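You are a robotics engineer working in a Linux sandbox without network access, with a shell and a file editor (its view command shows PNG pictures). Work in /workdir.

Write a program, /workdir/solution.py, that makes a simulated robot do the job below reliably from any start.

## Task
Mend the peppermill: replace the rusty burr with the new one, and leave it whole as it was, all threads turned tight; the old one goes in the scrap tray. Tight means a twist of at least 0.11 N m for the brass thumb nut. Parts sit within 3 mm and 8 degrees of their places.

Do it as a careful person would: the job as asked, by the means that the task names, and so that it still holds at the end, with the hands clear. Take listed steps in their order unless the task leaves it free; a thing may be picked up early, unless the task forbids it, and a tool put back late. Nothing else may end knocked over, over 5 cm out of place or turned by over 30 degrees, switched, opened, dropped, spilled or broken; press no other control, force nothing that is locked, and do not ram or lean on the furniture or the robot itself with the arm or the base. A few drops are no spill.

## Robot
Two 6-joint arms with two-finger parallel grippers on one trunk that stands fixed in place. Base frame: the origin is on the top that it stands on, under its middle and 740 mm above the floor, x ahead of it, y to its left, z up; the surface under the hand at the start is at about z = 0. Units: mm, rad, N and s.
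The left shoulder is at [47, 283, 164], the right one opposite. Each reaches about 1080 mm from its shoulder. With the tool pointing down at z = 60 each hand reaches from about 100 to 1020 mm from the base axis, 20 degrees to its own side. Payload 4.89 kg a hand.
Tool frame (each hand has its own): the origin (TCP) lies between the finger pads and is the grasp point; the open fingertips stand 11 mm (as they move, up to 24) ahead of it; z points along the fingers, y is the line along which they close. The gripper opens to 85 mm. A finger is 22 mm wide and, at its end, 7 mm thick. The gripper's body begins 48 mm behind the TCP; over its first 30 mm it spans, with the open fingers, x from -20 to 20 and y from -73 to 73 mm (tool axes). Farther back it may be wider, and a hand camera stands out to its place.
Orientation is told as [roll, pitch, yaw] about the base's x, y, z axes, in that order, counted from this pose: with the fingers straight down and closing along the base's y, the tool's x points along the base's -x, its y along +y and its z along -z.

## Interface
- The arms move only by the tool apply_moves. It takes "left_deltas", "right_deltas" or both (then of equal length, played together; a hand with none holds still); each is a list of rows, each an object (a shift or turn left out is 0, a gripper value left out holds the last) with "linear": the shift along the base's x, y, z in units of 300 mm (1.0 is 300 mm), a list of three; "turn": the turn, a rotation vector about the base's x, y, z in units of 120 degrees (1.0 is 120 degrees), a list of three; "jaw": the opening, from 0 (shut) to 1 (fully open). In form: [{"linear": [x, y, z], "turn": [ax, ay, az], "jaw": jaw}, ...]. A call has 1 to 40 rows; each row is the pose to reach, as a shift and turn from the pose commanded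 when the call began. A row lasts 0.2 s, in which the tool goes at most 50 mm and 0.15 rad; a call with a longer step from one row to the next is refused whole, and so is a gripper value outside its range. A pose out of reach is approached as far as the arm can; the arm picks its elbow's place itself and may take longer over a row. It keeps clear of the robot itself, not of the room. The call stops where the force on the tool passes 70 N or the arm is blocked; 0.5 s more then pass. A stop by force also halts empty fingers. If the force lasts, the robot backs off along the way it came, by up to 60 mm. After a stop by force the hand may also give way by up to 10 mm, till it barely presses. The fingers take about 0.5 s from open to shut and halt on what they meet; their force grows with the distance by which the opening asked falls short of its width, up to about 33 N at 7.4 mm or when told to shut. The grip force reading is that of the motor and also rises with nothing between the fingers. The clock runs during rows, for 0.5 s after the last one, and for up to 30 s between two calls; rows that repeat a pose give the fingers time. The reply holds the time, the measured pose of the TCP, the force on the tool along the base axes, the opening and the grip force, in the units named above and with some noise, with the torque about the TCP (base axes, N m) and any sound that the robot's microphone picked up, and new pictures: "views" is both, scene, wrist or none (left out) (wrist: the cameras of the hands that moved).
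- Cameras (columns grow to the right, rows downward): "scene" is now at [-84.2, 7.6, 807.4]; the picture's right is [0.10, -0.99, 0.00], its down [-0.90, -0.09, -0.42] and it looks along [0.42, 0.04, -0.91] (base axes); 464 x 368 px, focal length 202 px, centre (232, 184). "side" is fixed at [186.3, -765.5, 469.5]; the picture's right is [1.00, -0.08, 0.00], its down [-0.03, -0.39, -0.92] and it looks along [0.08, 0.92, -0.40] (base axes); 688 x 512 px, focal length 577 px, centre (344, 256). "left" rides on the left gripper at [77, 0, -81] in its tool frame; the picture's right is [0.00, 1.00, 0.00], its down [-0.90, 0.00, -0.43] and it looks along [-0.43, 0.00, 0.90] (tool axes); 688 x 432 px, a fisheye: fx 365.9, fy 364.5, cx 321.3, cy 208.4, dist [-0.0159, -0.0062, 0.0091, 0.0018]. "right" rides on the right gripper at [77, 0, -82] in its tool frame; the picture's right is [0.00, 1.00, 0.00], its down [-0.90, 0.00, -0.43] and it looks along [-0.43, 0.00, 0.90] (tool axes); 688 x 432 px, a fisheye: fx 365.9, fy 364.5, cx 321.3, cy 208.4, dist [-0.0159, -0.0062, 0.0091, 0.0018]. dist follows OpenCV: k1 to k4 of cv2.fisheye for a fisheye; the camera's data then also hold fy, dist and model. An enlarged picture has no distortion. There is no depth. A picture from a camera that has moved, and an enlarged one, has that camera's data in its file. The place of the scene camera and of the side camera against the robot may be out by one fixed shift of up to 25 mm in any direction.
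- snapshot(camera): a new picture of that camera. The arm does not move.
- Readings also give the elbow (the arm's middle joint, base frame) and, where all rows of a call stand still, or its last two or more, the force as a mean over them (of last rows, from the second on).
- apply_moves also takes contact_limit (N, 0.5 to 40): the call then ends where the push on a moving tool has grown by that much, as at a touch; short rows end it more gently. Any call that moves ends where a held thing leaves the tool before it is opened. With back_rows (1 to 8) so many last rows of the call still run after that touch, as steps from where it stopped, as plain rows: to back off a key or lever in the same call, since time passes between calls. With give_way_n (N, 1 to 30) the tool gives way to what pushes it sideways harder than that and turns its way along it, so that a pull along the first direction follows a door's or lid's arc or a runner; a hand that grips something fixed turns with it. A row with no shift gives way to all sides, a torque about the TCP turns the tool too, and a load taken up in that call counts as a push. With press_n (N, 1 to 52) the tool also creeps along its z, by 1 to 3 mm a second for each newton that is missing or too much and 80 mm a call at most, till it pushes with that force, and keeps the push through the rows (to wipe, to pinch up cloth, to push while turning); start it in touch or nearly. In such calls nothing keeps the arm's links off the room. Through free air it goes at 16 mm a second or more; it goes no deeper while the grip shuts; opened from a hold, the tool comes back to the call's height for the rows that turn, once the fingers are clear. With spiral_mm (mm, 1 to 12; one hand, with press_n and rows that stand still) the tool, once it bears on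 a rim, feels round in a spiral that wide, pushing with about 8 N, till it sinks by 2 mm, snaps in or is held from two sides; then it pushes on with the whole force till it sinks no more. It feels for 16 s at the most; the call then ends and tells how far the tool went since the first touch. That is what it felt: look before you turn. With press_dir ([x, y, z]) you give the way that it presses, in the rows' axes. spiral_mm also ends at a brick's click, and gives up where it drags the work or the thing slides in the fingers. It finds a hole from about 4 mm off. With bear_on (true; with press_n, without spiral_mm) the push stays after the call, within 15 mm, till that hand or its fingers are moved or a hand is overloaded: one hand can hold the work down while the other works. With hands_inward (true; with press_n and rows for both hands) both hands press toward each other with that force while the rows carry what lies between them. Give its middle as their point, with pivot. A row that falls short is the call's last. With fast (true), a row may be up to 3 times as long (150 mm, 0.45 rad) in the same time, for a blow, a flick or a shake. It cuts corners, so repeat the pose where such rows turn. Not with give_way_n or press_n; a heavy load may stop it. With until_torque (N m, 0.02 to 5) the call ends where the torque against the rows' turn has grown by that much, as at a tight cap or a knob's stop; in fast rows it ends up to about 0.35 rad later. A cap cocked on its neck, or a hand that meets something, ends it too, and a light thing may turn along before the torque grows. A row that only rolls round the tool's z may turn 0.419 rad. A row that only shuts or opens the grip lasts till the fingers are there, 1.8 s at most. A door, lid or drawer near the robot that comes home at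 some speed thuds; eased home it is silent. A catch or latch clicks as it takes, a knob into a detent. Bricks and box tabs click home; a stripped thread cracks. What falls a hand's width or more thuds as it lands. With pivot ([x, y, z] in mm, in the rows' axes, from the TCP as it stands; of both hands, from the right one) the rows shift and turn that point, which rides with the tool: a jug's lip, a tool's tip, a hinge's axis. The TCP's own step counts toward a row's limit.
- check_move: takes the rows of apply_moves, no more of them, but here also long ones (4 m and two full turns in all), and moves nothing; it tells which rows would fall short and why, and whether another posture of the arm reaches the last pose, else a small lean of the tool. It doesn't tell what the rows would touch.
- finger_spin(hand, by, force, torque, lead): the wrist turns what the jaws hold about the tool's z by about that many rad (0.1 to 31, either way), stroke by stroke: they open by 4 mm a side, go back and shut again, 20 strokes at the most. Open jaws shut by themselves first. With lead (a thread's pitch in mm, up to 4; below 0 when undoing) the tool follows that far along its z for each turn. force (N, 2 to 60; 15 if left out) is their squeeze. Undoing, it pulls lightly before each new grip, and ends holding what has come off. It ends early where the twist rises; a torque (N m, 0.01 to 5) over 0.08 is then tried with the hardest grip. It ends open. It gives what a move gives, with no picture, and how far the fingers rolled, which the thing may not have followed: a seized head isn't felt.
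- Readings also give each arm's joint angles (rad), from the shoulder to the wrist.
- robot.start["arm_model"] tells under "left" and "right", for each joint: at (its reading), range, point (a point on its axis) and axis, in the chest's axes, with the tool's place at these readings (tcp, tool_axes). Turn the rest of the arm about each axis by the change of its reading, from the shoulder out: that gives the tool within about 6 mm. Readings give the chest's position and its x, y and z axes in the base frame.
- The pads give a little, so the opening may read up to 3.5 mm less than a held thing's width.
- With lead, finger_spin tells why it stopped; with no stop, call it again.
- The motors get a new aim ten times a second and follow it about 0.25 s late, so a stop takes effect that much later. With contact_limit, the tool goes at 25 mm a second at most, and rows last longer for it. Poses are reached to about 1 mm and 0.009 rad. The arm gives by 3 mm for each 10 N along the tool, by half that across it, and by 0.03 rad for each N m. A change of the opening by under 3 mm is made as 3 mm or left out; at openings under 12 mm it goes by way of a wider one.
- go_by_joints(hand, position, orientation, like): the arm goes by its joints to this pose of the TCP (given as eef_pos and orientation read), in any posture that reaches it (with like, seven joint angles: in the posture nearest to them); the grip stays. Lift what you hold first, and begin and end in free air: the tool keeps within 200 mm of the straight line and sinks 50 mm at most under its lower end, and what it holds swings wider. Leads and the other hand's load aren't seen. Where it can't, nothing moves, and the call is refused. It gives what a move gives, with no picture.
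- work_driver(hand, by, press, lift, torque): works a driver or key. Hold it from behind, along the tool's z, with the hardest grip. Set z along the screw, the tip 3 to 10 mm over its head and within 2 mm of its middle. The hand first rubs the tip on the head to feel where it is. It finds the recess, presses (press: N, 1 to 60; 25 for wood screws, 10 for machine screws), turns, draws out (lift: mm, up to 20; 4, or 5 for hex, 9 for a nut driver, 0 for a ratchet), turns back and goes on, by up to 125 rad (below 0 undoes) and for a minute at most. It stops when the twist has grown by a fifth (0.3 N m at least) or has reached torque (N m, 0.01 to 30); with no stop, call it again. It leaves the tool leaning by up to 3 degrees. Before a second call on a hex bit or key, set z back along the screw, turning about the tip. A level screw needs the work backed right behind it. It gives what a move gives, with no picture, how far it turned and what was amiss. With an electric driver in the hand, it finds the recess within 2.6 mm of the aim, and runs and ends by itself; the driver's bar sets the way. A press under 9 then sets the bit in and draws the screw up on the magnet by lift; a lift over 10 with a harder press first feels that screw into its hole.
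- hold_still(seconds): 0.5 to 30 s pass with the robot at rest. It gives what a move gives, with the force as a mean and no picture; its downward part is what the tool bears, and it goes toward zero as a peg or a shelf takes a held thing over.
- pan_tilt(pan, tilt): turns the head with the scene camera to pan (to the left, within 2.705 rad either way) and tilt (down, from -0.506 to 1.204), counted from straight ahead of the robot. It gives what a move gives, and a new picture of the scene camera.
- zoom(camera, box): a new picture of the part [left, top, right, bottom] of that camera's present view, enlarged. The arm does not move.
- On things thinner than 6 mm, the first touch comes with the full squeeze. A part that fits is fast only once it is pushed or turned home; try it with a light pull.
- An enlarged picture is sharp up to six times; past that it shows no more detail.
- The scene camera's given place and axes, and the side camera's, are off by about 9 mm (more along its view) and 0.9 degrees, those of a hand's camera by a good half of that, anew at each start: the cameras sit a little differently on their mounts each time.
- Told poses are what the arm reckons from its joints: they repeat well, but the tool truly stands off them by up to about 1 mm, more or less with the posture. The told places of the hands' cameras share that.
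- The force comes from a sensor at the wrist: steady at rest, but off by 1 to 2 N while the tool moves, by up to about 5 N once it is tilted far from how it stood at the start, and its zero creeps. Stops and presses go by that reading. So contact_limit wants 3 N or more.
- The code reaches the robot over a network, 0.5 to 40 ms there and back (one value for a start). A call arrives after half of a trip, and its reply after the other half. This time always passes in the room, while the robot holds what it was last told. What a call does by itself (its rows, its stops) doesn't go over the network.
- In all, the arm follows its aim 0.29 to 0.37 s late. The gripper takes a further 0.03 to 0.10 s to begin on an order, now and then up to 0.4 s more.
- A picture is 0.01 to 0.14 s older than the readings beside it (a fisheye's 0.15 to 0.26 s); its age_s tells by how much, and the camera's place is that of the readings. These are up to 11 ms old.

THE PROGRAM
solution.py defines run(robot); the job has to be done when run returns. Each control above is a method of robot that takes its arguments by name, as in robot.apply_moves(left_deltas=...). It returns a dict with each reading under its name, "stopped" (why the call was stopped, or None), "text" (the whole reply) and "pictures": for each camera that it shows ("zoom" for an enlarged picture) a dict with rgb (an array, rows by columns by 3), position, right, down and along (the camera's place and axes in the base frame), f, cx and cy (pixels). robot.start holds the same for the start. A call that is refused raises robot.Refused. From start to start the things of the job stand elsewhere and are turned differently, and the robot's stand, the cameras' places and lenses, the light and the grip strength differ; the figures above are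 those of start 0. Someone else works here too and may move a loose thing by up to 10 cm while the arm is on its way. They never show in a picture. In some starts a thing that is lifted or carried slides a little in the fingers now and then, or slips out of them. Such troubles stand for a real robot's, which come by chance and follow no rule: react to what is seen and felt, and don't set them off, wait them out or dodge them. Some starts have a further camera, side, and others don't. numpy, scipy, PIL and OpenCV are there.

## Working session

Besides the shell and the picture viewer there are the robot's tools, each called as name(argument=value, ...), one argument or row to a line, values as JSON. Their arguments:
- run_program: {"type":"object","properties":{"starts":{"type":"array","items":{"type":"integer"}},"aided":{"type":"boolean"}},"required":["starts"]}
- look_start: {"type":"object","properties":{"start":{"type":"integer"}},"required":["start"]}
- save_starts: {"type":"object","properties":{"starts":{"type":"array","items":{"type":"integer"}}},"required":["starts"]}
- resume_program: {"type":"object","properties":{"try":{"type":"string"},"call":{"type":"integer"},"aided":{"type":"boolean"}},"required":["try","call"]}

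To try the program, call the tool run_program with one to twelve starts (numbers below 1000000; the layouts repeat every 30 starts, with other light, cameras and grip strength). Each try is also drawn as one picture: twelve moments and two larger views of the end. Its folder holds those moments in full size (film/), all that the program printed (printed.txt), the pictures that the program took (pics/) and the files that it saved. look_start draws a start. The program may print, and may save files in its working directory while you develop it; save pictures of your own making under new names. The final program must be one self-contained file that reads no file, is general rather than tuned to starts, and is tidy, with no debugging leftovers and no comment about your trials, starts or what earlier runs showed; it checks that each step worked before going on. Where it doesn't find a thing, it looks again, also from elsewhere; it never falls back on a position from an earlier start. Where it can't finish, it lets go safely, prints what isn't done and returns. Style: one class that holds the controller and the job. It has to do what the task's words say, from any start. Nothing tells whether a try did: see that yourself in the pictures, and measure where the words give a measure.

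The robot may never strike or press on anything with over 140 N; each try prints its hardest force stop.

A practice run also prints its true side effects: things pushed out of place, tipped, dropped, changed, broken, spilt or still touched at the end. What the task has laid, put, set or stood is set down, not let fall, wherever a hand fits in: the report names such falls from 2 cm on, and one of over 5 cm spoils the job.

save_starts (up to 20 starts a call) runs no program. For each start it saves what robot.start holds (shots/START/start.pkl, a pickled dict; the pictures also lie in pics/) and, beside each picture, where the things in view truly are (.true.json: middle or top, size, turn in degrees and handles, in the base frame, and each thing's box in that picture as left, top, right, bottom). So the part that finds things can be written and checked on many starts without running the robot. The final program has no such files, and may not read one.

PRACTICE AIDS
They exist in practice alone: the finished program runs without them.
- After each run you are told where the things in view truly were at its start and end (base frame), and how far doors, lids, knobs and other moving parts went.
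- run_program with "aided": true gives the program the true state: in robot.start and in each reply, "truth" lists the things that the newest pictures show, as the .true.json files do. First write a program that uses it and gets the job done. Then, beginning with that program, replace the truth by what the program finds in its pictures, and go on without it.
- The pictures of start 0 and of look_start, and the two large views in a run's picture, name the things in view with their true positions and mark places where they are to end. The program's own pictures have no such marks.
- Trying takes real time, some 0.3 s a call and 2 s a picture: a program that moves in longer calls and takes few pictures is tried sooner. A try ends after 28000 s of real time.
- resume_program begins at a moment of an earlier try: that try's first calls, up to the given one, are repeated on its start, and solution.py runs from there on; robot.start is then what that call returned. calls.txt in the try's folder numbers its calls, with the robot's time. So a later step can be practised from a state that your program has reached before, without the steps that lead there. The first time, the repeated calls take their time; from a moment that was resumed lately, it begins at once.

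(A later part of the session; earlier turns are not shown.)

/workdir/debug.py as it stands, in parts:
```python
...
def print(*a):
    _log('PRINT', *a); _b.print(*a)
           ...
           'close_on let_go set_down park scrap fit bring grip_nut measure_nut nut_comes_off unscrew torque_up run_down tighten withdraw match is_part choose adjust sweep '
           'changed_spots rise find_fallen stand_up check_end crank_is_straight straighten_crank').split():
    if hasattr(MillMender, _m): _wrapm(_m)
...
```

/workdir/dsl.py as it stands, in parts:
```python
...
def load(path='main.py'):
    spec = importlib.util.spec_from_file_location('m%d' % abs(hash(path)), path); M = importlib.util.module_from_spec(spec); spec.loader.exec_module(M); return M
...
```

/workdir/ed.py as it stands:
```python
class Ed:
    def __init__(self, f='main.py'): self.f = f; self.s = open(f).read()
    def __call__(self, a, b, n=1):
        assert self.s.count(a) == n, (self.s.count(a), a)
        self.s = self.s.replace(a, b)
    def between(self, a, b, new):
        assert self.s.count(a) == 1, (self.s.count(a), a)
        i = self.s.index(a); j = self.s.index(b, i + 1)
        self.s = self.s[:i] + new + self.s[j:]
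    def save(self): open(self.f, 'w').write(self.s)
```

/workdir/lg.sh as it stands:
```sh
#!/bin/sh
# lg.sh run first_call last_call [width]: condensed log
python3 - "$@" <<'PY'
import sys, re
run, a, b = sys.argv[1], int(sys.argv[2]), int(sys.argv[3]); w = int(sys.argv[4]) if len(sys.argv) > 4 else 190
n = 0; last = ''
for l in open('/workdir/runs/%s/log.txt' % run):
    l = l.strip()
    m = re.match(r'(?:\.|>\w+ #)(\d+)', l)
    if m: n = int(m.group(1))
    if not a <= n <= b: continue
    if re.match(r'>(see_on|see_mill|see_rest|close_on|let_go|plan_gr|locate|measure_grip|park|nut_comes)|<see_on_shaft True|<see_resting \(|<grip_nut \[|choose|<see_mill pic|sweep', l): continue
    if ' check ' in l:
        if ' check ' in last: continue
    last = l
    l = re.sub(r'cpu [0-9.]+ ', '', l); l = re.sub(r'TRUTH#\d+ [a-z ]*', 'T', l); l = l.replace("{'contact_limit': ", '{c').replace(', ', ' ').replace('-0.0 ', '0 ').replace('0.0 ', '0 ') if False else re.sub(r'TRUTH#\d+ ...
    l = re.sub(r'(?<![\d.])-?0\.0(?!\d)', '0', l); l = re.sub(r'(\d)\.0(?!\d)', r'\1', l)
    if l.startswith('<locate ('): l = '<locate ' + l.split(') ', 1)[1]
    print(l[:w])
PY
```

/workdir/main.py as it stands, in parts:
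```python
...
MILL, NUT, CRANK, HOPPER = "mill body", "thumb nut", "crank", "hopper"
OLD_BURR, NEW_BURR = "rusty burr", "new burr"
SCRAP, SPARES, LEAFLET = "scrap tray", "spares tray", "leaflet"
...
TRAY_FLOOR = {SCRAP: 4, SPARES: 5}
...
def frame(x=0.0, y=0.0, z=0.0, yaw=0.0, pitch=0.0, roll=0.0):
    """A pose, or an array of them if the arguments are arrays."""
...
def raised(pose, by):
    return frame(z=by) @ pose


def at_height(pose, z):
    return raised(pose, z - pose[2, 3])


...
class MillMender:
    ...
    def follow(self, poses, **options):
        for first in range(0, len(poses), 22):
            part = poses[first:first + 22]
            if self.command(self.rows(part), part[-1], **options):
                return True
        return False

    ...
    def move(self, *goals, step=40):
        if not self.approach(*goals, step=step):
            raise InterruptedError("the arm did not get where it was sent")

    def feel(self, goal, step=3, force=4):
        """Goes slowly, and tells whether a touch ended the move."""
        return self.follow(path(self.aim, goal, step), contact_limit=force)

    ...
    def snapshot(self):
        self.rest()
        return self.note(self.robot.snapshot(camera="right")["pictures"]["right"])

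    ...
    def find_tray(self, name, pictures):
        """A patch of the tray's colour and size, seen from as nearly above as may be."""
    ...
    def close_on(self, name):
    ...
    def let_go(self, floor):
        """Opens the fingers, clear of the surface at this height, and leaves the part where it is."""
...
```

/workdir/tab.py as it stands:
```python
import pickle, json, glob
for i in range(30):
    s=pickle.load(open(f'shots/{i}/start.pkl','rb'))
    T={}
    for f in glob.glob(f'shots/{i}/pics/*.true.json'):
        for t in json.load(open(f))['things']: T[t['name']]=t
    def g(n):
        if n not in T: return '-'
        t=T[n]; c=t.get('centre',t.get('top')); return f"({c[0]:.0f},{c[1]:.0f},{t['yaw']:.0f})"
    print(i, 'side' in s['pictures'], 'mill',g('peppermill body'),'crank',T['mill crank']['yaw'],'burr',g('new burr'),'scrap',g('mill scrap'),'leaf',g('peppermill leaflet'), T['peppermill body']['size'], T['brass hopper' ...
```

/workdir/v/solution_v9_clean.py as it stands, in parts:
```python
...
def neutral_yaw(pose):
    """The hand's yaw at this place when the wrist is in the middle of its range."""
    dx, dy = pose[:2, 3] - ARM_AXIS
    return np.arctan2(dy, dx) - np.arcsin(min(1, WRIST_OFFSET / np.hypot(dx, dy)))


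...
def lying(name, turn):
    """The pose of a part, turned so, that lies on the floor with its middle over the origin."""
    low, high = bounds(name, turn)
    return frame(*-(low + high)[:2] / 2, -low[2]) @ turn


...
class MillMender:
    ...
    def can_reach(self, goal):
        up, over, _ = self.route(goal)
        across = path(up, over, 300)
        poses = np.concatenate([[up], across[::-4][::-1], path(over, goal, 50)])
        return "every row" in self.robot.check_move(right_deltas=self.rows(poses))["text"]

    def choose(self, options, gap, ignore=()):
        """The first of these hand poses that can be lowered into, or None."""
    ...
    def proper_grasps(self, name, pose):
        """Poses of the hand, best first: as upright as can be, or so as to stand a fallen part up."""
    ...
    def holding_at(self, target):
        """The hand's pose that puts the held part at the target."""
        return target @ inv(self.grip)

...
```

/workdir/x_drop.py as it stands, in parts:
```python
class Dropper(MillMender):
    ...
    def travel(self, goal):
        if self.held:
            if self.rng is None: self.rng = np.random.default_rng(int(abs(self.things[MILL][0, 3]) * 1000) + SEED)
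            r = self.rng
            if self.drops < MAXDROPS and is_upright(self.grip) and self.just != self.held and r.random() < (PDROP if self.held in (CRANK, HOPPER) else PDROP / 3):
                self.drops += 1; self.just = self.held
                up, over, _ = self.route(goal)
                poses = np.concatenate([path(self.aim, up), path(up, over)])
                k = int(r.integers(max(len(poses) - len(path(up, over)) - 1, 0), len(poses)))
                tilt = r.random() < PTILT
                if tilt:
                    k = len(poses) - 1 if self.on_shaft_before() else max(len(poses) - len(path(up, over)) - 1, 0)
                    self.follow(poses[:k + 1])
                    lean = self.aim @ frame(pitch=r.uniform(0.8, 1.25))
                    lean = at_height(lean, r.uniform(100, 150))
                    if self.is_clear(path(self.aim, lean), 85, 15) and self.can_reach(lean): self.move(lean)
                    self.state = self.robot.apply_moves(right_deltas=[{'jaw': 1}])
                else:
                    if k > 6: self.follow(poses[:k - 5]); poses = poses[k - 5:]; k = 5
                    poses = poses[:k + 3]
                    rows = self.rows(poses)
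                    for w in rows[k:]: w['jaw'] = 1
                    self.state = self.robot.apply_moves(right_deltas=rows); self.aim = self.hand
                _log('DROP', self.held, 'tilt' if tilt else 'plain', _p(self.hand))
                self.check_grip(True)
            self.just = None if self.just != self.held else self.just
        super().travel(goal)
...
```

resume_program(
  try="050_start127",
  call=145,
  aided=true,
)

```text
start 127: the program ran to its end; ended at 289 s after 25 calls; force stops 0; side effects: mill old burr is still touched; picture: runs/053_start127/film.png
truly, at the start (base frame, mm): peppermill body middle [296.0, -23.0, 69.0], turned -52.0 degrees; new burr middle [246.0, -329.0, 19.0], turned -65.0 degrees; brass hopper middle [296.0, -23.0, 89.0], turned -52.0 degrees; mill crank middle [315.0, -47.0, 130.0], turned -52.0 degrees; brass thumb nut middle [296.0, -23.0, 137.0], turned -52.0 degrees; rusty burr middle [296.0, -23.0, 79.0], turned -52.0 degrees; mill scrap top [262.0, 328.0, 4.0], turned -123.0 degrees; peppermill leaflet middle [493.0, -78.0, 133.0], turned -90.0 degrees
truly, at the end (base frame, mm): peppermill body middle [297.0, -25.0, 69.0], turned -52.0 degrees; new burr middle [246.0, -329.0, 19.0], turned -65.0 degrees; brass hopper middle [280.0, 150.0, 24.0], turned -52.0 degrees; mill crank middle [182.0, -132.0, 15.0], turned -52.0 degrees; brass thumb nut middle [200.0, 101.0, 10.0], turned -5.0 degrees; rusty burr middle [297.0, -25.0, 98.0], turned -52.0 degrees; mill scrap top [262.0, 328.0, 4.0], turned -123.0 degrees; peppermill leaflet middle [493.0, -78.0, 133.0], turned -90.0 degrees; blue spares tray middle [246.0, -329.0, 6.0], turned -65.0 degrees; scrap tray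 middle [262.0, 328.0, 11.0], turned -123.0 degrees
0 [128.0, ('F', -0.7), 140.6]
1 [128.2, ('F', -0.5), 140.3]
2 [140.8]
3 [140.8]
4 [140.3]
5 [128.3, ('F', -0.7), 140.4]
```

```bash
cd /workdir && cat > /tmp/e.py <<'E'
from ed import Ed
rep=Ed()
rep.between('''        self.close_on(name)
        gripped = self.aim''','''    def close_on(self, name):''','''        unloaded = self.state["right_wrist_force"][2]
        self.close_on(name)
        self.lift(75 if on_shaft else 40, unloaded)

    def lift(self, by, unloaded):
        """Lifts the gripped part, jiggling it where it catches, and puts it back if it stays caught."""
        name, start = self.held, self.aim
        for _ in range(4):
            if not self.feel(raised(start, by), step=8, force=7):
                return
            caught = at_height(start, self.aim[2, 3])
            self.follow(frame(*JIGGLE.T) @ caught)
            if unloaded - self.state["right_wrist_force"][2] > 5:
                self.move(raised(caught, -1))
        self.feel(start)
        self.let_go(-np.inf)
        self.lost[name] = self.things[name]
        raise InterruptedError(f"the {name} did not come up freely")

''')
rep('''STROKE = 5.7
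''','''STROKE = 5.7
JIGGLE = np.repeat([(1.5, 0, 1), (-1.5, 0, 1), (0, 0, 1), (0, 1.5, 1), (0, -1.5, 1), (0, 0, 1), (0, 0, 4)], 2, axis=0)
''')
rep.save()
E
PYTHONPATH=. python3 /tmp/e.py; awk 'length > 120' main.py; ./lg.sh 049_start117 80 260 150 | grep "^\.\|^>" | grep -v check | sed 's/Mz.*gap/gap/' | head -120
```

```text
.80 t144  [283.1 64.6 158.9] [-0.001 0.002 -2.534] F [0.3 -0.4 0] gap 36.8
.86 t152  [283 64.6 159.3] [-0.002 -0.001 -1.95] F [0.2 -0.3 0.4] gap 24.4
.87 t156 {'until_torque': 0.15} [282.7 64.4 159.7] [0 -0.002 -2.529] F [0.3 0.2 0.2] gap 24.4
>set_down #90 [(280 -100 0 | 106.8 0 0) (280 -100 0 | 61 0 0) (280 -100 0 | 152.7 0 0) (220 -100 0 | 106.8 0 0) ..]
.93 t170 {c6} [280.1 -100 76.4] [-0.001 -0.002 1.868] F [0.2 -0.2 -0.2] gap 24.4
.96 t173 {c6} [280.1 -99.8 33.7] [-0.002 -0.008 1.867] F [0.1 0 0] gap 24.4
.97 t175 {c3} [279.9 -99.8 26.9] [-0.002 -0.008 1.867] F [0.5 0 1] gap 24.4
.98 t176  [279.9 -99.8 26.9] [-0.002 -0.008 1.867] F [0.7 0 0.4] gap 41.6
>bring #101 crank park is_parked
>pick #101 crank
.102 t180  [279.9 -101 57.8] [-0.002 -0.008 1.867] F [0.4 -0.2 -0.3] gap 36.8
>rise #102
.109 t189 {c6} [282.8 64 143.5] [0 0.004 1.859] F [0 0.3 0.2] gap 36.4
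.110 t190  [282.7 64.1 143.4] [0 0.004 1.859] F [-0.1 0 0.4] gap 20
.111 t194 {c7} [282.4 64 218.4] [0 0.004 1.859] F [-0.2 -0.4 -1] gap 20
>set_down #111 [(172.5 -52.5 0 | 106.9 0 0) (192.9 -55.4 0 | 61.1 0 0) (154.9 -67.9 0 | 152.8 0 0) (172.5 -92.5 0 | 106.9 0 0) ..]
.114 t202 {c6} [171.9 -51.1 77] [-0.005 0.08 1.859] F [-0.1 -0.5 -0.1] gap 20
.117 t206 {c6} [171.7 -51 36.1] [-0.004 0.087 1.859] F [-0.2 -0.3 0] gap 20
.118 t208 {c3} [171.9 -50.8 27.9] [-0.004 0.087 1.859] F [0.2 -0.3 0.7] gap 20
.119 t208  [171.9 -50.8 27.8] [-0.004 0.087 1.859] F [0.1 -0.2 0.8] gap 37.2
>bring #122 hopper park is_parked
>pick #122 hopper
.123 t212  [170.4 -47.4 70.1] [-0.004 0.087 1.859] F [0.2 -0.5 -0.2] gap 85.2
>rise #123
.130 t223 {c6} [282.3 64 106.2] [0 0.005 1.867] F [0.6 0.1 0.6] gap 85.2
.131 t225  [282.2 64 106.5] [0 0.005 1.867] F [0 -0.3 0.3] gap 58
.132 t228 {c7} [282.6 63.8 181.6] [0 0.003 1.867] F [0.1 0.6 -2.4] gap 58
>set_down #132 [(130 130 0 | 106.9 0 0) (130 130 0 | 61.1 0 0) (130 130 0 | 152.8 0 0) (380 -230 0 | 106.9 0 0) ..]
.135 t235 {c6} [129.7 130 92.1] [-0.003 0.009 1.866] F [0.4 -0.3 -1.3] gap 58
.138 t240 {c6} [129.7 129.9 50.1] [-0.003 0.009 1.866] F [0.1 -0.2 -1.1] gap 58
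.139 t241 {c3} [129.5 129.7 41.6] [-0.003 0.009 1.866] F [0.1 0 -1.1] gap 58
.140 t242  [129.5 129.7 41.7] [-0.003 0.009 1.866] F [0.3 0.1 0.8] gap 85.2
>bring #143 rusty burr scrap is_scrapped
>pick #143 rusty burr
.144 t246  [129.5 130.2 101.6] [-0.003 0.009 1.866] F [0 0.4 0] gap 48.4
>rise #144
.151 t257 {c6} [283 65 96.6] [0 -0.003 1.604] F [-0.2 0.1 0.8] gap 48.4
.157 t263  [282.8 65 96.9] [0 -0.003 1.604] F [0.4 0.1 0.3] gap 30.8
.158 t267 {c7} [282.2 64.8 171.8] [0 -0.003 1.604] F [0 -0.1 -1.8] gap 30.8
>scrap #158 rusty burr
>find_tray #161 scrap tray [pic#161]
>set_down #161 [(235.3 274.5 4 | 103.1 0 0) (235.3 274.5 4 | 134.6 0 0) (235.3 274.5 4 | 60.2 0 0) (235.3 274.5 4 | 171.9 0 0) ..]
.164 t278 {c6} [235.3 275.9 84] [0 0.004 1.54] F [-0.1 0.5 -0.2] gap 30.8
.167 t282 {c6} [235.1 275.9 42.8] [-0.005 -0.007 1.539] F [0 0.3 0.2] gap 30.8
.168 t283 {c3} [235.2 276.1 36.1] [-0.005 -0.007 1.539] F [-0.1 0.1 1.2] gap 30.8
.169 t284  [235.2 276.1 36.1] [-0.005 -0.007 1.539] F [0.1 0.3 0.9] gap 48.4
>bring #172 new burr fit is_fitted
>pick #172 new burr
.173 t288  [235 276 75.2] [-0.005 -0.007 1.539] F [-0.1 -0.2 -0.3] gap 48.4
>rise #173
.188 t300 {c6} [221.4 -290 69.3] [0.004 0.195 1.131] F [-0.4 -0.2 0.6] gap 48.4
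.192 t304 {c6} [222.5 -288.7 35.9] [0.004 0.195 1.131] F [-0.4 -0.4 0.5] gap 48.4
.195 t307  [222.4 -288.7 35.9] [0.004 0.195 1.131] F [-1 -0.1 0.4] gap 30.8
.196 t309 {c7} [222.3 -288.7 75.8] [0.004 0.195 1.131] F [-0.6 -0.3 -1.1] gap 30.8
>fit #196 new burr
.204 t320 {c6} [282.5 68.5 177.1] [0.007 0.182 1.599] F [-0.6 -0.1 0] gap 30.8
.209 t328 {c3.5} [282.2 68.1 105.4] [0.007 0.182 1.599] F [-0.7 -0.3 -0.5] gap 30.8
.210 t330 {c3.5} [282.2 68.3 96.1] [0.007 0.182 1.599] F [-0.3 0.5 0.6] gap 30.8
.214 t333  [282.4 68.2 96.8] [0.007 0.182 1.599] F [-0.2 0.2 0.4] gap 48.4
>bring #217 hopper fit is_fitted
>pick #217 hopper
.218 t337  [282.2 68.2 200.1] [0.005 0.18 1.599] F [-0.8 -0.2 -0.6] gap 85.2
>rise #218
.221 t344 {c6} [129.9 129.6 85.5] [-0.002 -0.002 1.867] F [-0.1 0.2 1.2] gap 85.2
.225 t349 {c6} [129.8 129.9 42] [-0.002 -0.002 1.867] F [0 0.2 1.2] gap 85.2
.228 t352  [129.7 129.8 42.2] [-0.002 -0.002 1.867] F [0.3 0.4 0.8] gap 58
.229 t355 {c7} [129.4 129.6 81.7] [-0.002 -0.002 1.867] F [0.3 -0.4 -1.8] gap 58
>fit #229 hopper
.237 t364 {c6} [282.2 65.2 189.1] [-0.002 -0.002 1.867] F [-0.2 -0.1 -0.7] gap 58
.242 t372 {c3.5} [282 65.4 117.9] [-0.002 -0.002 1.867] F [0.3 -0.3 0.7] gap 58
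.243 t373 {c3.5} [282 65.2 117.4] [-0.002 -0.002 1.867] F [-0.2 -0.4 -0.9] gap 58
.246 t387 {'press_n': 6 'spiral_mm': 3 'press_dir': [0 0 -1]} [282.4 65.6 106.7] [-0.002 -0.003 1.875] F [0.1 -0.2 -0.9] gap 58 !! stopped in 
.249 t390  [282.5 65.6 107] [-0.002 -0.005 1.875] F [-0.2 0 1.2] gap 85.2
>bring #252 crank fit is_fitted
>pick #252 crank
.253 t395  [282.1 65.6 199.8] [-0.002 -0.005 1.875] F [-0.1 -0.6 1] gap 36.8
>rise #253
.256 t403 {c6} [172.6 -52.3 67.4] [-0.004 0 1.866] F [-0.3 0.2 0.9] gap 36.8
.260 t408 {c6} [172.8 -52.8 27.3] [-0.004 0 1.866] F [-0.4 -0.2 1.1] gap 36.8
```

```bash
cd /workdir && cat t10.py; python3 - <<'E'
import json,glob,numpy as np
rows=[]
for s in range(30):
    T={}
    for f in glob.glob('shots/%d/pics/*.true.json'%s):
        d=json.load(open(f))
        for t in (d if isinstance(d,list) else d.get('things',d.get('truth',[]))): T[t['name']]=t
    g=lambda n: T.get(n) and (tuple(int(v) for v in T[n]['centre'][:2])+(int(T[n]['yaw']),))
    print(s,g('peppermill body'),g('new burr'),T.get('mill scrap') and (T['mill scrap']['top'][:2],T['mill scrap']['yaw']),g('peppermill leaflet'))
E
```

```text
import sys, re, subprocess, numpy as np, collections, importlib.util
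from multiprocessing import Pool
spec = importlib.util.spec_from_file_location('m', sys.argv[1]); M = importlib.util.module_from_spec(spec); spec.loader.exec_module(M)
globals().update({k: v for k, v in vars(M).items() if not k.startswith('__')})
rows = [[tuple(map(float, g.split(','))) for g in re.findall(r'\(([-\d,]+)\)', l)] for l in subprocess.run('python3 tab.py', shell=True, capture_output=True, text=True).stdout.splitlines()]
class Fake(MillMender):
    def __init__(self, lay):
        mill, burr, scrap, leaf = lay
        self.things = {MILL: frame(*mill[:2], 0, np.radians(mill[2] + 180))}
        self.things.update({n: self.things[MILL] @ frame(z=SEAT[n]) for n in (OLD_BURR, HOPPER, CRANK, NUT)})
        self.things[SPARES] = frame(*burr[:2], 0, np.radians(burr[2] + 180)); self.things[SCRAP] = frame(*scrap[:2], 0, np.radians(scrap[2] + 180))
        self.things[NEW_BURR] = raised(self.things[SPARES], 5)
        self.things[LEAFLET] = frame(*leaf[:2], 0, np.radians(leaf[2] + 90)) @ frame(x=-97)
        self.aim = frame(300, 0, 400); self.lost = {}; self.held = None; self.overview = []; self._gap = 85; self.near = (999, None); self.notes = []
        self.sheet = place(self.things[LEAFLET], np.array([[t * 138, y, t * 264] for t in np.linspace(0, 1, 30) for y in np.linspace(-210, 210, 43)]))
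    hand = property(lambda s: s.aim); gap = property(lambda s: s._gap)
    def follow(self, poses, **o):
        w = np.vstack([wrist_joints(p) for p in poses]); d = norm(w[:, None] - self.sheet, axis=2).min()
        if d < self.near[0]: self.near = (round(d), self.step)
        self.aim = poses[-1]; return False
    def jaws(self, g): self._gap = g or WIDTH[self.cur]
    def can_reach(self, goal):
        w = (goal @ frame(z=242))[:3, 3]; r = norm(w[:2] - ARM_AXIS)
        return (r > 240 or w[2] > 330) and r < 860
    def locate(self, name, reach=6): return footing(name, self.things[name])
    def see_mill(self): pass
    def snapshot(self): pass
    def find_tray(self, *a): return True
    def measure_grip(self, slide=0): return True
    def unscrew(self):
        self.travel(at_height(self.things[MILL], 200)); self.move(at_height(self.things[MILL], 160))
        self.held, self.grip, self._gap = NUT, frame(z=-TIPS - 2.5), 24.5
    def let_go(self, floor):
        if self.held == OLD_BURR and (self.aim @ self.grip)[2, 2] < 0.99: self.notes.append('leaned scrap')
        super().let_go(floor)
    def job(self):
        for n, a, b in [(n, self.park, self.is_parked) for n in (NUT, CRANK, HOPPER)] + [(OLD_BURR, self.scrap, self.is_scrapped)] + [(n, self.fit, self.is_fitted) for n in (NEW_BURR, HOPPER, CRANK, NUT)]:
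            self.cur = n; self.step = n + ' ' + a.__name__; self.bring(n, a, b)
def one(i):
    r = np.random.default_rng(i)
    if i < 30: lay = rows[i]
    else:
        while True:
            lay = [tuple(np.round(np.add(t, r.normal(0, [30, 35, s])))) for t, s in zip(rows[i % 30], (25, 15, 15, 3))]
            m, b, s, l = map(np.array, lay); L = frame(*l[:2], 0, np.radians(l[2] + 90)) @ frame(x=-97)
            if norm((m - b)[:2]) > 170 and norm((m - s)[:2]) > 170 and not within(place(inv(L), np.array([m, b, s]) * [1, 1, 0]), [box(0, 200, -210, 210, -9, 9)], 68).any() and min(m[0], b[0], s[0]) > 140: break
    j = Fake(lay); M.print = lambda s: j.notes.append(s)
    try: j.job(); res = 'ok'
    except Exception as e: res = 'FAIL %s: %r' % (j.step, e)
    return i, res, lay, j.near, j.notes[:2]
if __name__ == '__main__':
    R = Pool(4).map(one, range(int(sys.argv[2])))
    for r in R:
        if r[1] != 'ok' or r[4]: print(r[0], r[1][:110], np.array(r[2]).astype(int).tolist(), r[4])
    print(sum(r[1] == 'ok' for r in R), len(R)); print(sorted((r[3], r[0]) for r in R)[:14]); print(sorted((r[3], r[0]) for r in R[:30])[:8])
0 (276, 10, -76) (212, -262, -77) ([253.0, 302.0], -76.0) (461, 65, -88)
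1 (424, 99, -37) (320, -334, -105) ([483.0, 291.0], -70.0) (619, -12, -89)
2 (302, -63, -67) (186, -277, -96) ([284.0, 282.0], -98.0) (480, 50, -90)
3 (233, -52, -124) (142, -248, -80) ([218.0, 284.0], -119.0) (454, 140, -84)
4 (362, -202, -114) (302, -407, -102) ([364.0, 186.0], -62.0) (567, -105, -90)
5 (211, 100, -94) (229, -177, -114) ([222.0, 345.0], -113.0) (445, 55, -86)
6 (264, -86, -91) (199, -269, -101) ([278.0, 380.0], -53.0) (504, 171, -91)
7 (296, -23, -52) (246, -329, -65) ([262.0, 328.0], -123.0) (493, -78, -90)
8 (296, 33, -118) (275, -259, -120) ([204.0, 304.0], -126.0) (521, 33, -88)
9 (241, 90, -102) (184, -276, -76) ([247.0, 336.0], -116.0) (470, 83, -84)
10 (268, -164, -27) (234, -333, -103) ([166.0, 167.0], -72.0) (477, -104, -89)
11 (464, -109, -94) (376, -336, -64) ([423.0, 323.0], -51.0) (630, 0, -90)
12 (395, 34, -134) (304, -289, -96) ([304.0, 317.0], -84.0) (601, 4, -85)
13 (285, -1, -134) (251, -347, -104) ([402.0, 269.0], -91.0) (542, -105, -85)
14 (341, 38, -124) (276, -285, -82) ([290.0, 325.0], -65.0) (556, -15, -98)
15 (227, 40, -107) (229, -313, -70) ([221.0, 284.0], -71.0) (506, 12, -89)
16 (280, -9, -51) (380, -233, -61) ([340.0, 219.0], -67.0) (603, -122, -88)
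17 (277, -77, -83) (203, -376, -90) ([210.0, 242.0], -113.0) (465, 6, -94)
18 (393, -78, -121) (336, -405, -74) ([258.0, 121.0], -98.0) (577, -108, -91)
19 (152, 67, -60) (206, -333, -63) ([176.0, 282.0], -121.0) (452, -42, -93)
20 (234, 101, -149) (207, -283, -114) ([182.0, 276.0], -69.0) (445, 45, -95)
21 (236, 93, -37) (251, -244, -91) ([266.0, 332.0], -96.0) (551, 131, -99)
22 (164, 48, -35) (223, -324, -72) ([317.0, 292.0], -63.0) (435, -79, -90)
23 (301, -27, -82) (284, -292, -73) ([332.0, 259.0], -65.0) (489, -90, -88)
24 (217, -21, -85) (233, -274, -84) ([193.0, 261.0], -107.0) (464, 2, -94)
25 (324, -7, -151) (190, -291, -79) ([334.0, 287.0], -77.0) (533, 44, -89)
26 (221, -10, -69) (272, -221, -102) ([195.0, 268.0], -114.0) (487, -15, -88)
27 (283, 65, -73) (221, -292, -100) ([234.0, 275.0], -60.0) (471, 55, -92)
28 (317, -179, -93) (253, -389, -114) ([195.0, 239.0], -84.0) (504, -8, -84)
29 (295, -28, -82) (234, -287, -101) ([226.0, 321.0], -101.0) (514, -96, -87)
```

```bash
cd /workdir && cat > /tmp/code.py <<'E'
import builtins
P = builtins.print
self.move(frame(330, 0, 280))
del self.things[LEAFLET]
for n in (NUT, CRANK, HOPPER): del self.things[n]
self.things[MILL] = frame(450, 0)
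for x in (130, 150, 170, 190):
    out = []
    for y in (160, 200, 230, 260, 290, 320, 350, 400):
        if np.hypot(x - 60, y - 380) < 125: out.append('  .'); continue
        targets = [frame(x + dx, y + dy, TRAY_FLOOR[SCRAP]) @ lying(OLD_BURR, frame(yaw=yaw, pitch=pitch))
                   for pitch in (0, 0.25, -0.25) for dx, dy in ((0, 0), (12, 0), (24, 0), (-15, 15), (0, -20)) for yaw in (1.8, 2.35, 1.05, 3, 0)]
        k = next((i for i, t in enumerate(targets) if self.choose([self.holding_at(t)], 48, [SCRAP]) is not None), -1)
        out.append('%3d' % k)
    P('scrap', x, *out)
self.held = None; del self.things[OLD_BURR]
for x in (130, 160, 190, 220):
    out = []
    for y in (-200, -240, -280, -320, -360, -400, -440):
        if np.hypot(x - 60, y + 420) < 125: out.append('    .'); continue
        self.things[SPARES] = frame(x, y, 0, 1.57); self.things[NEW_BURR] = frame(x, y, 5, 1.57)
        h = self.choose(self.proper_grasps(NEW_BURR, self.things[NEW_BURR]), 48, [NEW_BURR])
        out.append(' none' if h is None else '%5.2f' % np.arccos(min(h[2, 2], 1)))
    P('spares', x, *out)
for x in (110, 130, 150, 180):
    out = []
    for y in (-220, -180, -100, 0, 60, 110, 150):
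        m = frame(x, y); ok = [self.can_reach(frame(x, y, z, neutral_yaw(m) + t)) for z, t in ((154, -2.85), (154, -1.4), (154, 0), (154, 1.4), (154, 2.85), (200, 2), (200, -2), (95, 1))]
        out.append(''.join('+' if o else '-' for o in ok))
    P('mill', x, *out)
E
python3 mkres.py 049_start117 161 "$(sed '2,$s/^/        /' /tmp/code.py)"; python3 -c "import solution"
```

```text
replay ended (162, 'check_move')
```

resume_program(
  try="049_start117",
  call=161,
)

```text
start 117: the program ran to its end; ended at 317 s after 1776 calls; force stops 0; side effects: mill old burr is still touched; picture: runs/054_start117/film.png
truly, at the start (base frame, mm): peppermill body middle [283.0, 65.0, 69.0], turned -73.0 degrees; new burr middle [221.0, -292.0, 19.0], turned -100.0 degrees; brass hopper middle [283.0, 65.0, 89.0], turned -73.0 degrees; mill crank middle [291.0, 36.0, 130.0], turned -73.0 degrees; brass thumb nut middle [283.0, 65.0, 137.0], turned -73.0 degrees; rusty burr middle [283.0, 65.0, 79.0], turned -73.0 degrees; mill scrap top [234.0, 275.0, 4.0], turned -60.0 degrees; peppermill leaflet middle [471.0, 55.0, 133.0], turned -92.0 degrees
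truly, at the end (base frame, mm): peppermill body middle [282.0, 65.0, 69.0], turned -73.0 degrees; new burr middle [221.0, -292.0, 19.0], turned -100.0 degrees; brass hopper middle [129.0, 130.0, 24.0], turned -73.0 degrees; mill crank middle [181.0, -81.0, 15.0], turned -73.0 degrees; brass thumb nut middle [280.0, -99.0, 10.0], turned -56.0 degrees; rusty burr middle [329.0, 1.0, 262.0], turned -165.0 degrees; mill scrap top [234.0, 275.0, 4.0], turned -60.0 degrees; peppermill leaflet middle [471.0, 55.0, 133.0], turned -92.0 degrees; scrap tray middle [234.0, 275.0, 11.0], turned -60.0 degrees; blue spares tray middle [221.0, -292.0, 6.0], turned -100.0 degrees
scrap 130   0  55  -1  -1   .   .   .   .
scrap 150   0  20  56  61  -1   .   .   .
scrap 170   0   5  11  37  58  13   .   .
scrap 190   0   0   1   6  10   8   5  10
spares 130  0.20  0.20  0.35     .     .     .     .
spares 160  0.00  0.20  0.35  0.35     .     .     .
spares 190  0.00  0.20  0.20  0.35  0.35  0.50  0.50
spares 220  0.00  0.20  0.20  0.20  0.35  0.35  0.35
mill 110 ++++++++ ++++++++ ++++++++ ++++++++ ++++++++ ++++++++ --++-++-
mill 130 ++++++++ ++++++++ ++++++++ ++++++++ ++++++++ ++++++++ -+++++++
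mill 150 ++++++++ ++++++++ ++++++++ ++++++++ ++++++++ ++++++++ ++++++++
mill 180 ++++++++ ++++++++ ++++++++ ++++++++ ++++++++ ++++++++ ++++++++
```

```bash
cd /workdir && cat runs/0[2-5]*/printed.txt | grep "trying again" | sort | uniq -c | sort -rn | head -40; grep -l "new burr is not where\|mill had moved" runs/*/printed.txt
```

```text
     36 the crank is not where it was; trying again
     35 the thumb nut slipped out of the fingers; trying again
     32 the hand was stopped on its way down; trying again
     31 the crank slipped out of the fingers; trying again
     29 the hopper slipped out of the fingers; trying again
     25 the hopper is not where it was; trying again
     17 the mill had moved; trying again
     15 the rusty burr slipped out of the fingers; trying again
     13 the hand cannot get at the crank; trying again
     11 the thumb nut is not where it was; trying again
     10 the arm fell short; trying again
      7 the new burr slipped out of the fingers; trying again
      5 the new burr is not where it was; trying again
      4 the rusty burr did not come up freely; trying again
      3 the hand cannot get at the new burr; trying again
      3 the arm did not get where it was sent; trying again
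      2 the hand cannot get at the thumb nut; trying again
      1 the thumb nut did not go down on the shaft; trying again
      1 the new burr did not go down on the shaft; trying again
      1 the fingers missed the crank; trying again
runs/026_start19/printed.txt
runs/030_start1/printed.txt
runs/030_start5/printed.txt
runs/031_start9/printed.txt
runs/043_start84/printed.txt
runs/044_start97/printed.txt
```

```bash
cd /workdir && for f in $(grep -l "is not where" runs/02[2-8]*/printed.txt runs/03[23]*/printed.txt runs/04[3-9]*/printed.txt runs/05*/printed.txt); do echo "$(echo $f | cut -d/ -f2): $(grep "trying again" $f | sed 's/; trying again//; s/ is not where it was/?/; s/ slipped out of the fingers/!/; s/^the //' | head -6| tr '\n' ',')"; done
```

```text
022_start1: crank?,
022_start11: thumb nut?,
022_start5: hopper?,
026_start19: thumb nut!,thumb nut!,mill had moved,rusty burr!,new burr!,hopper?,
032_start25: hopper!,thumb nut?,
032_start3: crank?,
033_start41: thumb nut!,thumb nut?,
033_start42: thumb nut!,thumb nut?,
043_start85: hopper?,hopper!,
044_start100: thumb nut?,
044_start101: hopper?,thumb nut did not go down on the shaft,
044_start84: thumb nut?,hand was stopped on its way down,hand was stopped on its way down,hand was stopped on its way down,hand was stopped on its way down,hand was stopped on its way down,
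044_start93: crank?,
044_start95: hopper?,
044_start97: thumb nut?,mill had moved,
049_start107: rusty burr did not come up freely,crank?,
050_start124: hopper?,
050_start130: thumb nut?,
050_start131: crank?,
```

```bash
cd /workdir && cat > /tmp/e.py <<'E'
from ed import Ed
rep=Ed()
rep('''                       for pitch in (0, 0.25, -0.25) for dx, dy in ((0, 0), (12, 0), (24, 0), (-15, 15), (0, -20))
''','''                       for pitch in (0, 0.25, -0.25, 0.45, -0.45)
                       for dx, dy in ((0, 0), (12, 0), (24, 0), (-15, 15), (0, -20))
''')
rep('''        picture = self.snapshot()
        cells = self.vacant''','''        picture = self.snapshot()
        if name == NEW_BURR:  # it may have been moved with its tray
            self.find_tray(SPARES, [picture])
        cells = self.vacant''')
rep.save()
E
PYTHONPATH=. python3 /tmp/e.py; awk 'length > 120' main.py; sed -i "s/'changed_spots rise/'changed_spots lift/" debug.py; sed -i 's/^SEED, MAXDROPS, PDROP, PTILT = .*/SEED, MAXDROPS, PDROP, PTILT = 11, 3, 0.5, 0.25/; s/PDROP \/ 3/PDROP \/ 1.5/' x_drop.py; cat main.py debug.py x_drop.py > solution.py && python3 -c "import solution"
```

```text
(no output)
```

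run_program(
  starts=[132,133,134,135,136,138,139,141],
  aided=true,
)

```text
start 132: the program ran to its end; ended at 822 s after 468 calls; force stops 0; side effects: mill old burr was dropped, not set down; picture: runs/055_start132/film.png
truly, at the start (base frame, mm): peppermill body middle [395.0, 34.0, 69.0], turned -134.0 degrees; new burr middle [304.0, -289.0, 19.0], turned -96.0 degrees; brass hopper middle [395.0, 34.0, 89.0], turned -134.0 degrees; mill crank middle [374.0, 11.0, 130.0], turned -134.0 degrees; brass thumb nut middle [395.0, 34.0, 137.0], turned -134.0 degrees; rusty burr middle [395.0, 34.0, 79.0], turned -134.0 degrees; mill scrap top [304.0, 317.0, 4.0], turned -84.0 degrees; peppermill leaflet middle [601.0, 4.0, 133.0], turned -85.0 degrees; scrap tray middle [304.0, 317.0, 11.0], turned -84.0 degrees; blue spares tray middle [304.0, -289.0, 6.0], turned -96.0 degrees
truly, at the end (base frame, mm): peppermill body middle [395.0, 33.0, 69.0], turned -134.0 degrees; new burr middle [395.0, 34.0, 79.0], turned -134.0 degrees; brass hopper middle [396.0, 33.0, 89.0], turned -134.0 degrees; mill crank middle [375.0, 11.0, 130.0], turned -134.0 degrees; brass thumb nut middle [395.0, 33.0, 136.0], turned -175.0 degrees; rusty burr middle [324.0, 290.0, 18.0], turned -104.0 degrees; mill scrap top [304.0, 317.0, 4.0], turned -84.0 degrees; peppermill leaflet middle [601.0, 4.0, 133.0], turned -85.0 degrees; scrap tray middle [304.0, 317.0, 11.0], turned -84.0 degrees; blue spares tray middle [303.0, -289.0, 6.0], turned -96.0 degrees
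the rusty burr slipped out of the fingers; trying again
the crank slipped out of the fingers; trying again
the crank is not where it was; trying again
The mill is mended.

start 133: the program ran to its end; ended at 581 s after 2903 calls; force stops 0; side effects: none; picture: runs/055_start133/film.png
truly, at the start (base frame, mm): peppermill body middle [285.0, -1.0, 69.0], turned -134.0 degrees; new burr middle [251.0, -347.0, 19.0], turned -104.0 degrees; brass hopper middle [285.0, -1.0, 89.0], turned -134.0 degrees; mill crank middle [264.0, -23.0, 130.0], turned -134.0 degrees; brass thumb nut middle [285.0, -1.0, 137.0], turned -134.0 degrees; rusty burr middle [285.0, -1.0, 79.0], turned -134.0 degrees; mill scrap top [402.0, 269.0, 4.0], turned -91.0 degrees; peppermill leaflet middle [542.0, -105.0, 133.0], turned -85.0 degrees; scrap tray middle [402.0, 269.0, 11.0], turned -91.0 degrees
truly, at the end (base frame, mm): peppermill body middle [285.0, -1.0, 69.0], turned -134.0 degrees; new burr middle [251.0, -347.0, 19.0], turned -104.0 degrees; brass hopper middle [285.0, -1.0, 89.0], turned -134.0 degrees; mill crank middle [263.0, -24.0, 128.0], turned -134.0 degrees; brass thumb nut middle [145.0, 424.0, 12.0], turned 92.0 degrees; rusty burr middle [285.0, -1.0, 79.0], turned -134.0 degrees; mill scrap top [402.0, 269.0, 4.0], turned -91.0 degrees; scrap tray middle [402.0, 269.0, 11.0], turned -91.0 degrees
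the thumb nut slipped out of the fingers; trying again
the fingers missed the thumb nut; trying again
the hand cannot get at the thumb nut; trying again
the hand cannot get at the thumb nut; trying again
the hand cannot get at the thumb nut; trying again
the hand cannot get at the thumb nut; trying again
the hand cannot get at the thumb nut; trying again
the hand cannot get at the thumb nut; trying again
the hand cannot get at the thumb nut; trying again
the hand cannot get at the thumb nut; trying again
the hand cannot get at the thumb nut; trying again
the hand cannot get at the thumb nut; trying again
the hand cannot get at the thumb nut; trying again
the hand cannot get at the thumb nut; trying again
the hand cannot get at the thumb nut; trying again
the hand cannot get at the thumb nut; trying again
Stopped: the thumb nut could not be brought to its place. Not done: take off the thumb nut, take off the crank, take off the hopper, scrap the rusty burr, fit the new burr, fit the hopper, fit the crank, fit the thumb nut, tighten the thumb nut.

start 134: the program ran to its end; ended at 1174 s after 704 calls; force stops 0; side effects: mill crank was dropped, not set down; mill hopper was dropped, not set down; picture: runs/055_start134/film.png
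truly, at the start (base frame, mm): peppermill body middle [341.0, 38.0, 69.0], turned -124.0 degrees; new burr middle [276.0, -285.0, 19.0], turned -82.0 degrees; brass hopper middle [341.0, 38.0, 89.0], turned -124.0 degrees; mill crank middle [324.0, 13.0, 130.0], turned -124.0 degrees; brass thumb nut middle [341.0, 38.0, 137.0], turned -124.0 degrees; rusty burr middle [341.0, 38.0, 79.0], turned -124.0 degrees; mill scrap top [290.0, 325.0, 4.0], turned -65.0 degrees; peppermill leaflet middle [556.0, -15.0, 133.0], turned -98.0 degrees; blue spares tray middle [276.0, -285.0, 6.0], turned -82.0 degrees
truly, at the end (base frame, mm): peppermill body middle [341.0, 39.0, 69.0], turned -124.0 degrees; new burr middle [341.0, 38.0, 79.0], turned -124.0 degrees; brass hopper middle [341.0, 39.0, 89.0], turned 56.0 degrees; mill crank middle [324.0, 13.0, 130.0], turned -124.0 degrees; brass thumb nut middle [341.0, 39.0, 136.0], turned -157.0 degrees; rusty burr middle [291.0, 325.0, 18.0], turned -76.0 degrees; mill scrap top [290.0, 325.0, 4.0], turned -65.0 degrees; peppermill leaflet middle [561.0, -17.0, 133.0], turned -99.0 degrees; scrap tray middle [290.0, 325.0, 11.0], turned -65.0 degrees; blue spares tray middle [276.0, -285.0, 6.0], turned -82.0 degrees
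the thumb nut slipped out of the fingers; trying again
the hopper slipped out of the fingers; trying again
the rusty burr slipped out of the fingers; trying again
the hopper slipped out of the fingers; trying again
the hopper slipped out of the fingers; trying again
the hopper slipped out of the fingers; trying again
the hopper slipped out of the fingers; trying again
the hopper slipped out of the fingers; trying again
the crank slipped out of the fingers; trying again
The mill is mended.

start 135: the program ran to its end; ended at 1558 s after 820 calls; force stops 0; side effects: mill old burr was dropped, not set down; picture: runs/055_start135/film.png
truly, at the start (base frame, mm): peppermill body middle [227.0, 40.0, 69.0], turned -107.0 degrees; new burr middle [229.0, -313.0, 19.0], turned -70.0 degrees; brass hopper middle [227.0, 40.0, 89.0], turned -107.0 degrees; mill crank middle [218.0, 10.0, 130.0], turned -107.0 degrees; brass thumb nut middle [227.0, 40.0, 137.0], turned -107.0 degrees; rusty burr middle [227.0, 40.0, 79.0], turned -107.0 degrees; mill scrap top [221.0, 284.0, 4.0], turned -71.0 degrees; peppermill leaflet middle [506.0, 12.0, 133.0], turned -89.0 degrees
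truly, at the end (base frame, mm): peppermill body middle [224.0, 38.0, 69.0], turned -106.0 degrees; new burr middle [224.0, 38.0, 79.0], turned -105.0 degrees; brass hopper middle [223.0, 39.0, 89.0], turned -106.0 degrees; mill crank middle [215.0, 9.0, 130.0], turned -107.0 degrees; brass thumb nut middle [224.0, 38.0, 136.0], turned -147.0 degrees; rusty burr middle [237.0, 271.0, 18.0], turned -93.0 degrees; mill scrap top [221.0, 284.0, 4.0], turned -71.0 degrees; peppermill leaflet middle [506.0, 12.0, 133.0], turned -89.0 degrees; scrap tray middle [221.0, 284.0, 11.0], turned -71.0 degrees; blue spares tray middle [229.0, -314.0, 6.0], turned -70.0 degrees
the crank slipped out of the fingers; trying again
the fingers missed the crank; trying again
the hopper slipped out of the fingers; trying again
the rusty burr slipped out of the fingers; trying again
the thumb nut is not where it was; trying again
The mill is mended.

start 136: the program ran to its end; ended at 812 s after 497 calls; force stops 0; side effects: mill old burr was dropped, not set down; mill nut was dropped, not set down; mill hopper was dropped, not set down; picture: runs/055_start136/film.png
truly, at the start (base frame, mm): peppermill body middle [280.0, -9.0, 69.0], turned -51.0 degrees; new burr middle [380.0, -233.0, 19.0], turned -61.0 degrees; brass hopper middle [280.0, -9.0, 89.0], turned -51.0 degrees; mill crank middle [299.0, -33.0, 130.0], turned -51.0 degrees; brass thumb nut middle [280.0, -9.0, 137.0], turned -51.0 degrees; rusty burr middle [280.0, -9.0, 79.0], turned -51.0 degrees; mill scrap top [340.0, 219.0, 4.0], turned -67.0 degrees; peppermill leaflet middle [603.0, -122.0, 133.0], turned -88.0 degrees; blue spares tray middle [380.0, -233.0, 6.0], turned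 -61.0 degrees; scrap tray middle [340.0, 219.0, 11.0], turned -67.0 degrees
truly, at the end (base frame, mm): peppermill body middle [279.0, -8.0, 69.0], turned -51.0 degrees; new burr middle [279.0, -8.0, 79.0], turned -52.0 degrees; brass hopper middle [280.0, -8.0, 89.0], turned -51.0 degrees; mill crank middle [298.0, -32.0, 130.0], turned -54.0 degrees; brass thumb nut middle [279.0, -8.0, 136.0], turned 74.0 degrees; rusty burr middle [299.0, 243.0, 19.0], turned -168.0 degrees; mill scrap top [340.0, 220.0, 4.0], turned -67.0 degrees; scrap tray middle [340.0, 220.0, 11.0], turned -67.0 degrees; blue spares tray middle [380.0, -233.0, 6.0], turned -61.0 degrees; peppermill leaflet middle [603.0, -122.0, 133.0], turned -88.0 degrees
the hopper slipped out of the fingers; trying again
the rusty burr slipped out of the fingers; trying again
the thumb nut slipped out of the fingers; trying again
The mill is mended.

start 138: the program ran to its end; ended at 1306 s after 573 calls; force stops 0; side effects: none; picture: runs/055_start138/film.png
truly, at the start (base frame, mm): peppermill body middle [393.0, -78.0, 69.0], turned -121.0 degrees; new burr middle [336.0, -405.0, 19.0], turned -74.0 degrees; brass hopper middle [393.0, -78.0, 89.0], turned -121.0 degrees; mill crank middle [378.0, -105.0, 130.0], turned -121.0 degrees; brass thumb nut middle [393.0, -78.0, 137.0], turned -121.0 degrees; rusty burr middle [393.0, -78.0, 79.0], turned -121.0 degrees; mill scrap top [258.0, 121.0, 4.0], turned -98.0 degrees; peppermill leaflet middle [577.0, -108.0, 133.0], turned -91.0 degrees; blue spares tray middle [336.0, -405.0, 6.0], turned -74.0 degrees; scrap tray middle [258.0, 121.0, 11.0], turned -98.0 degrees
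truly, at the end (base frame, mm): peppermill body middle [393.0, -78.0, 69.0], turned -121.0 degrees; new burr middle [336.0, -405.0, 19.0], turned -74.0 degrees; brass hopper middle [393.0, -79.0, 89.0], turned -121.0 degrees; mill crank middle [417.0, 171.0, 15.0], turned -146.0 degrees; brass thumb nut middle [197.0, -103.0, 10.0], turned -21.0 degrees; rusty burr middle [393.0, -78.0, 79.0], turned -121.0 degrees; mill scrap top [257.0, 122.0, 4.0], turned -98.0 degrees; scrap tray middle [257.0, 122.0, 11.0], turned -98.0 degrees
the thumb nut slipped out of the fingers; trying again
the crank slipped out of the fingers; trying again
the hopper slipped out of the fingers; trying again
Stopped: the hopper was not found. Not done: take off the hopper, scrap the rusty burr, fit the new burr, fit the hopper, fit the crank, fit the thumb nut, tighten the thumb nut.

start 139: the program ran to its end; ended at 800 s after 539 calls; force stops 0; side effects: none; picture: runs/055_start139/film.png
truly, at the start (base frame, mm): peppermill body middle [152.0, 67.0, 69.0], turned -60.0 degrees; new burr middle [206.0, -333.0, 19.0], turned -63.0 degrees; brass hopper middle [152.0, 67.0, 89.0], turned -60.0 degrees; mill crank middle [167.0, 41.0, 130.0], turned -60.0 degrees; brass thumb nut middle [152.0, 67.0, 137.0], turned -60.0 degrees; mill scrap top [176.0, 282.0, 4.0], turned -121.0 degrees; peppermill leaflet middle [452.0, -42.0, 133.0], turned -93.0 degrees
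truly, at the end (base frame, mm): peppermill body middle [152.0, 67.0, 69.0], turned -60.0 degrees; new burr middle [153.0, 67.0, 79.0], turned -60.0 degrees; brass hopper middle [153.0, 67.0, 89.0], turned -59.0 degrees; mill crank middle [168.0, 41.0, 130.0], turned -60.0 degrees; brass thumb nut middle [152.0, 67.0, 136.0], turned 142.0 degrees; rusty burr middle [201.0, 282.0, 18.0], turned -120.0 degrees; mill scrap top [176.0, 282.0, 4.0], turned -121.0 degrees; scrap tray middle [176.0, 282.0, 11.0], turned -121.0 degrees; peppermill leaflet middle [452.0, -42.0, 133.0], turned -93.0 degrees
the thumb nut slipped out of the fingers; trying again
the hopper slipped out of the fingers; trying again
The mill is mended.

start 141: the program ran to its end; ended at 1094 s after 633 calls; force stops 0; side effects: mill old burr was dropped, not set down; mill hopper was dropped, not set down; mill burr was dropped, not set down; picture: runs/055_start141/film.png
truly, at the start (base frame, mm): peppermill body middle [236.0, 93.0, 69.0], turned -37.0 degrees; new burr middle [251.0, -244.0, 19.0], turned -91.0 degrees; brass hopper middle [236.0, 93.0, 89.0], turned -37.0 degrees; mill crank middle [260.0, 74.0, 130.0], turned -37.0 degrees; brass thumb nut middle [236.0, 93.0, 137.0], turned -37.0 degrees; rusty burr middle [236.0, 93.0, 79.0], turned -37.0 degrees; mill scrap top [266.0, 332.0, 4.0], turned -96.0 degrees; peppermill leaflet middle [551.0, 131.0, 133.0], turned -99.0 degrees
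truly, at the end (base frame, mm): peppermill body middle [235.0, 93.0, 69.0], turned -37.0 degrees; new burr middle [236.0, 92.0, 79.0], turned 3.0 degrees; brass hopper middle [235.0, 92.0, 89.0], turned 143.0 degrees; mill crank middle [259.0, 73.0, 130.0], turned -40.0 degrees; brass thumb nut middle [235.0, 93.0, 136.0], turned -1.0 degrees; rusty burr middle [225.0, 365.0, 18.0], turned -174.0 degrees; mill scrap top [266.0, 332.0, 4.0], turned -96.0 degrees; scrap tray middle [266.0, 332.0, 11.0], turned -96.0 degrees; peppermill leaflet middle [551.0, 131.0, 133.0], turned -99.0 degrees; blue spares tray middle [251.0, -247.0, 6.0], turned -91.0 degrees
the rusty burr slipped out of the fingers; trying again
the new burr slipped out of the fingers; trying again
the hopper slipped out of the fingers; trying again
the crank slipped out of the fingers; trying again
the crank slipped out of the fingers; trying again
The mill is mended.
```

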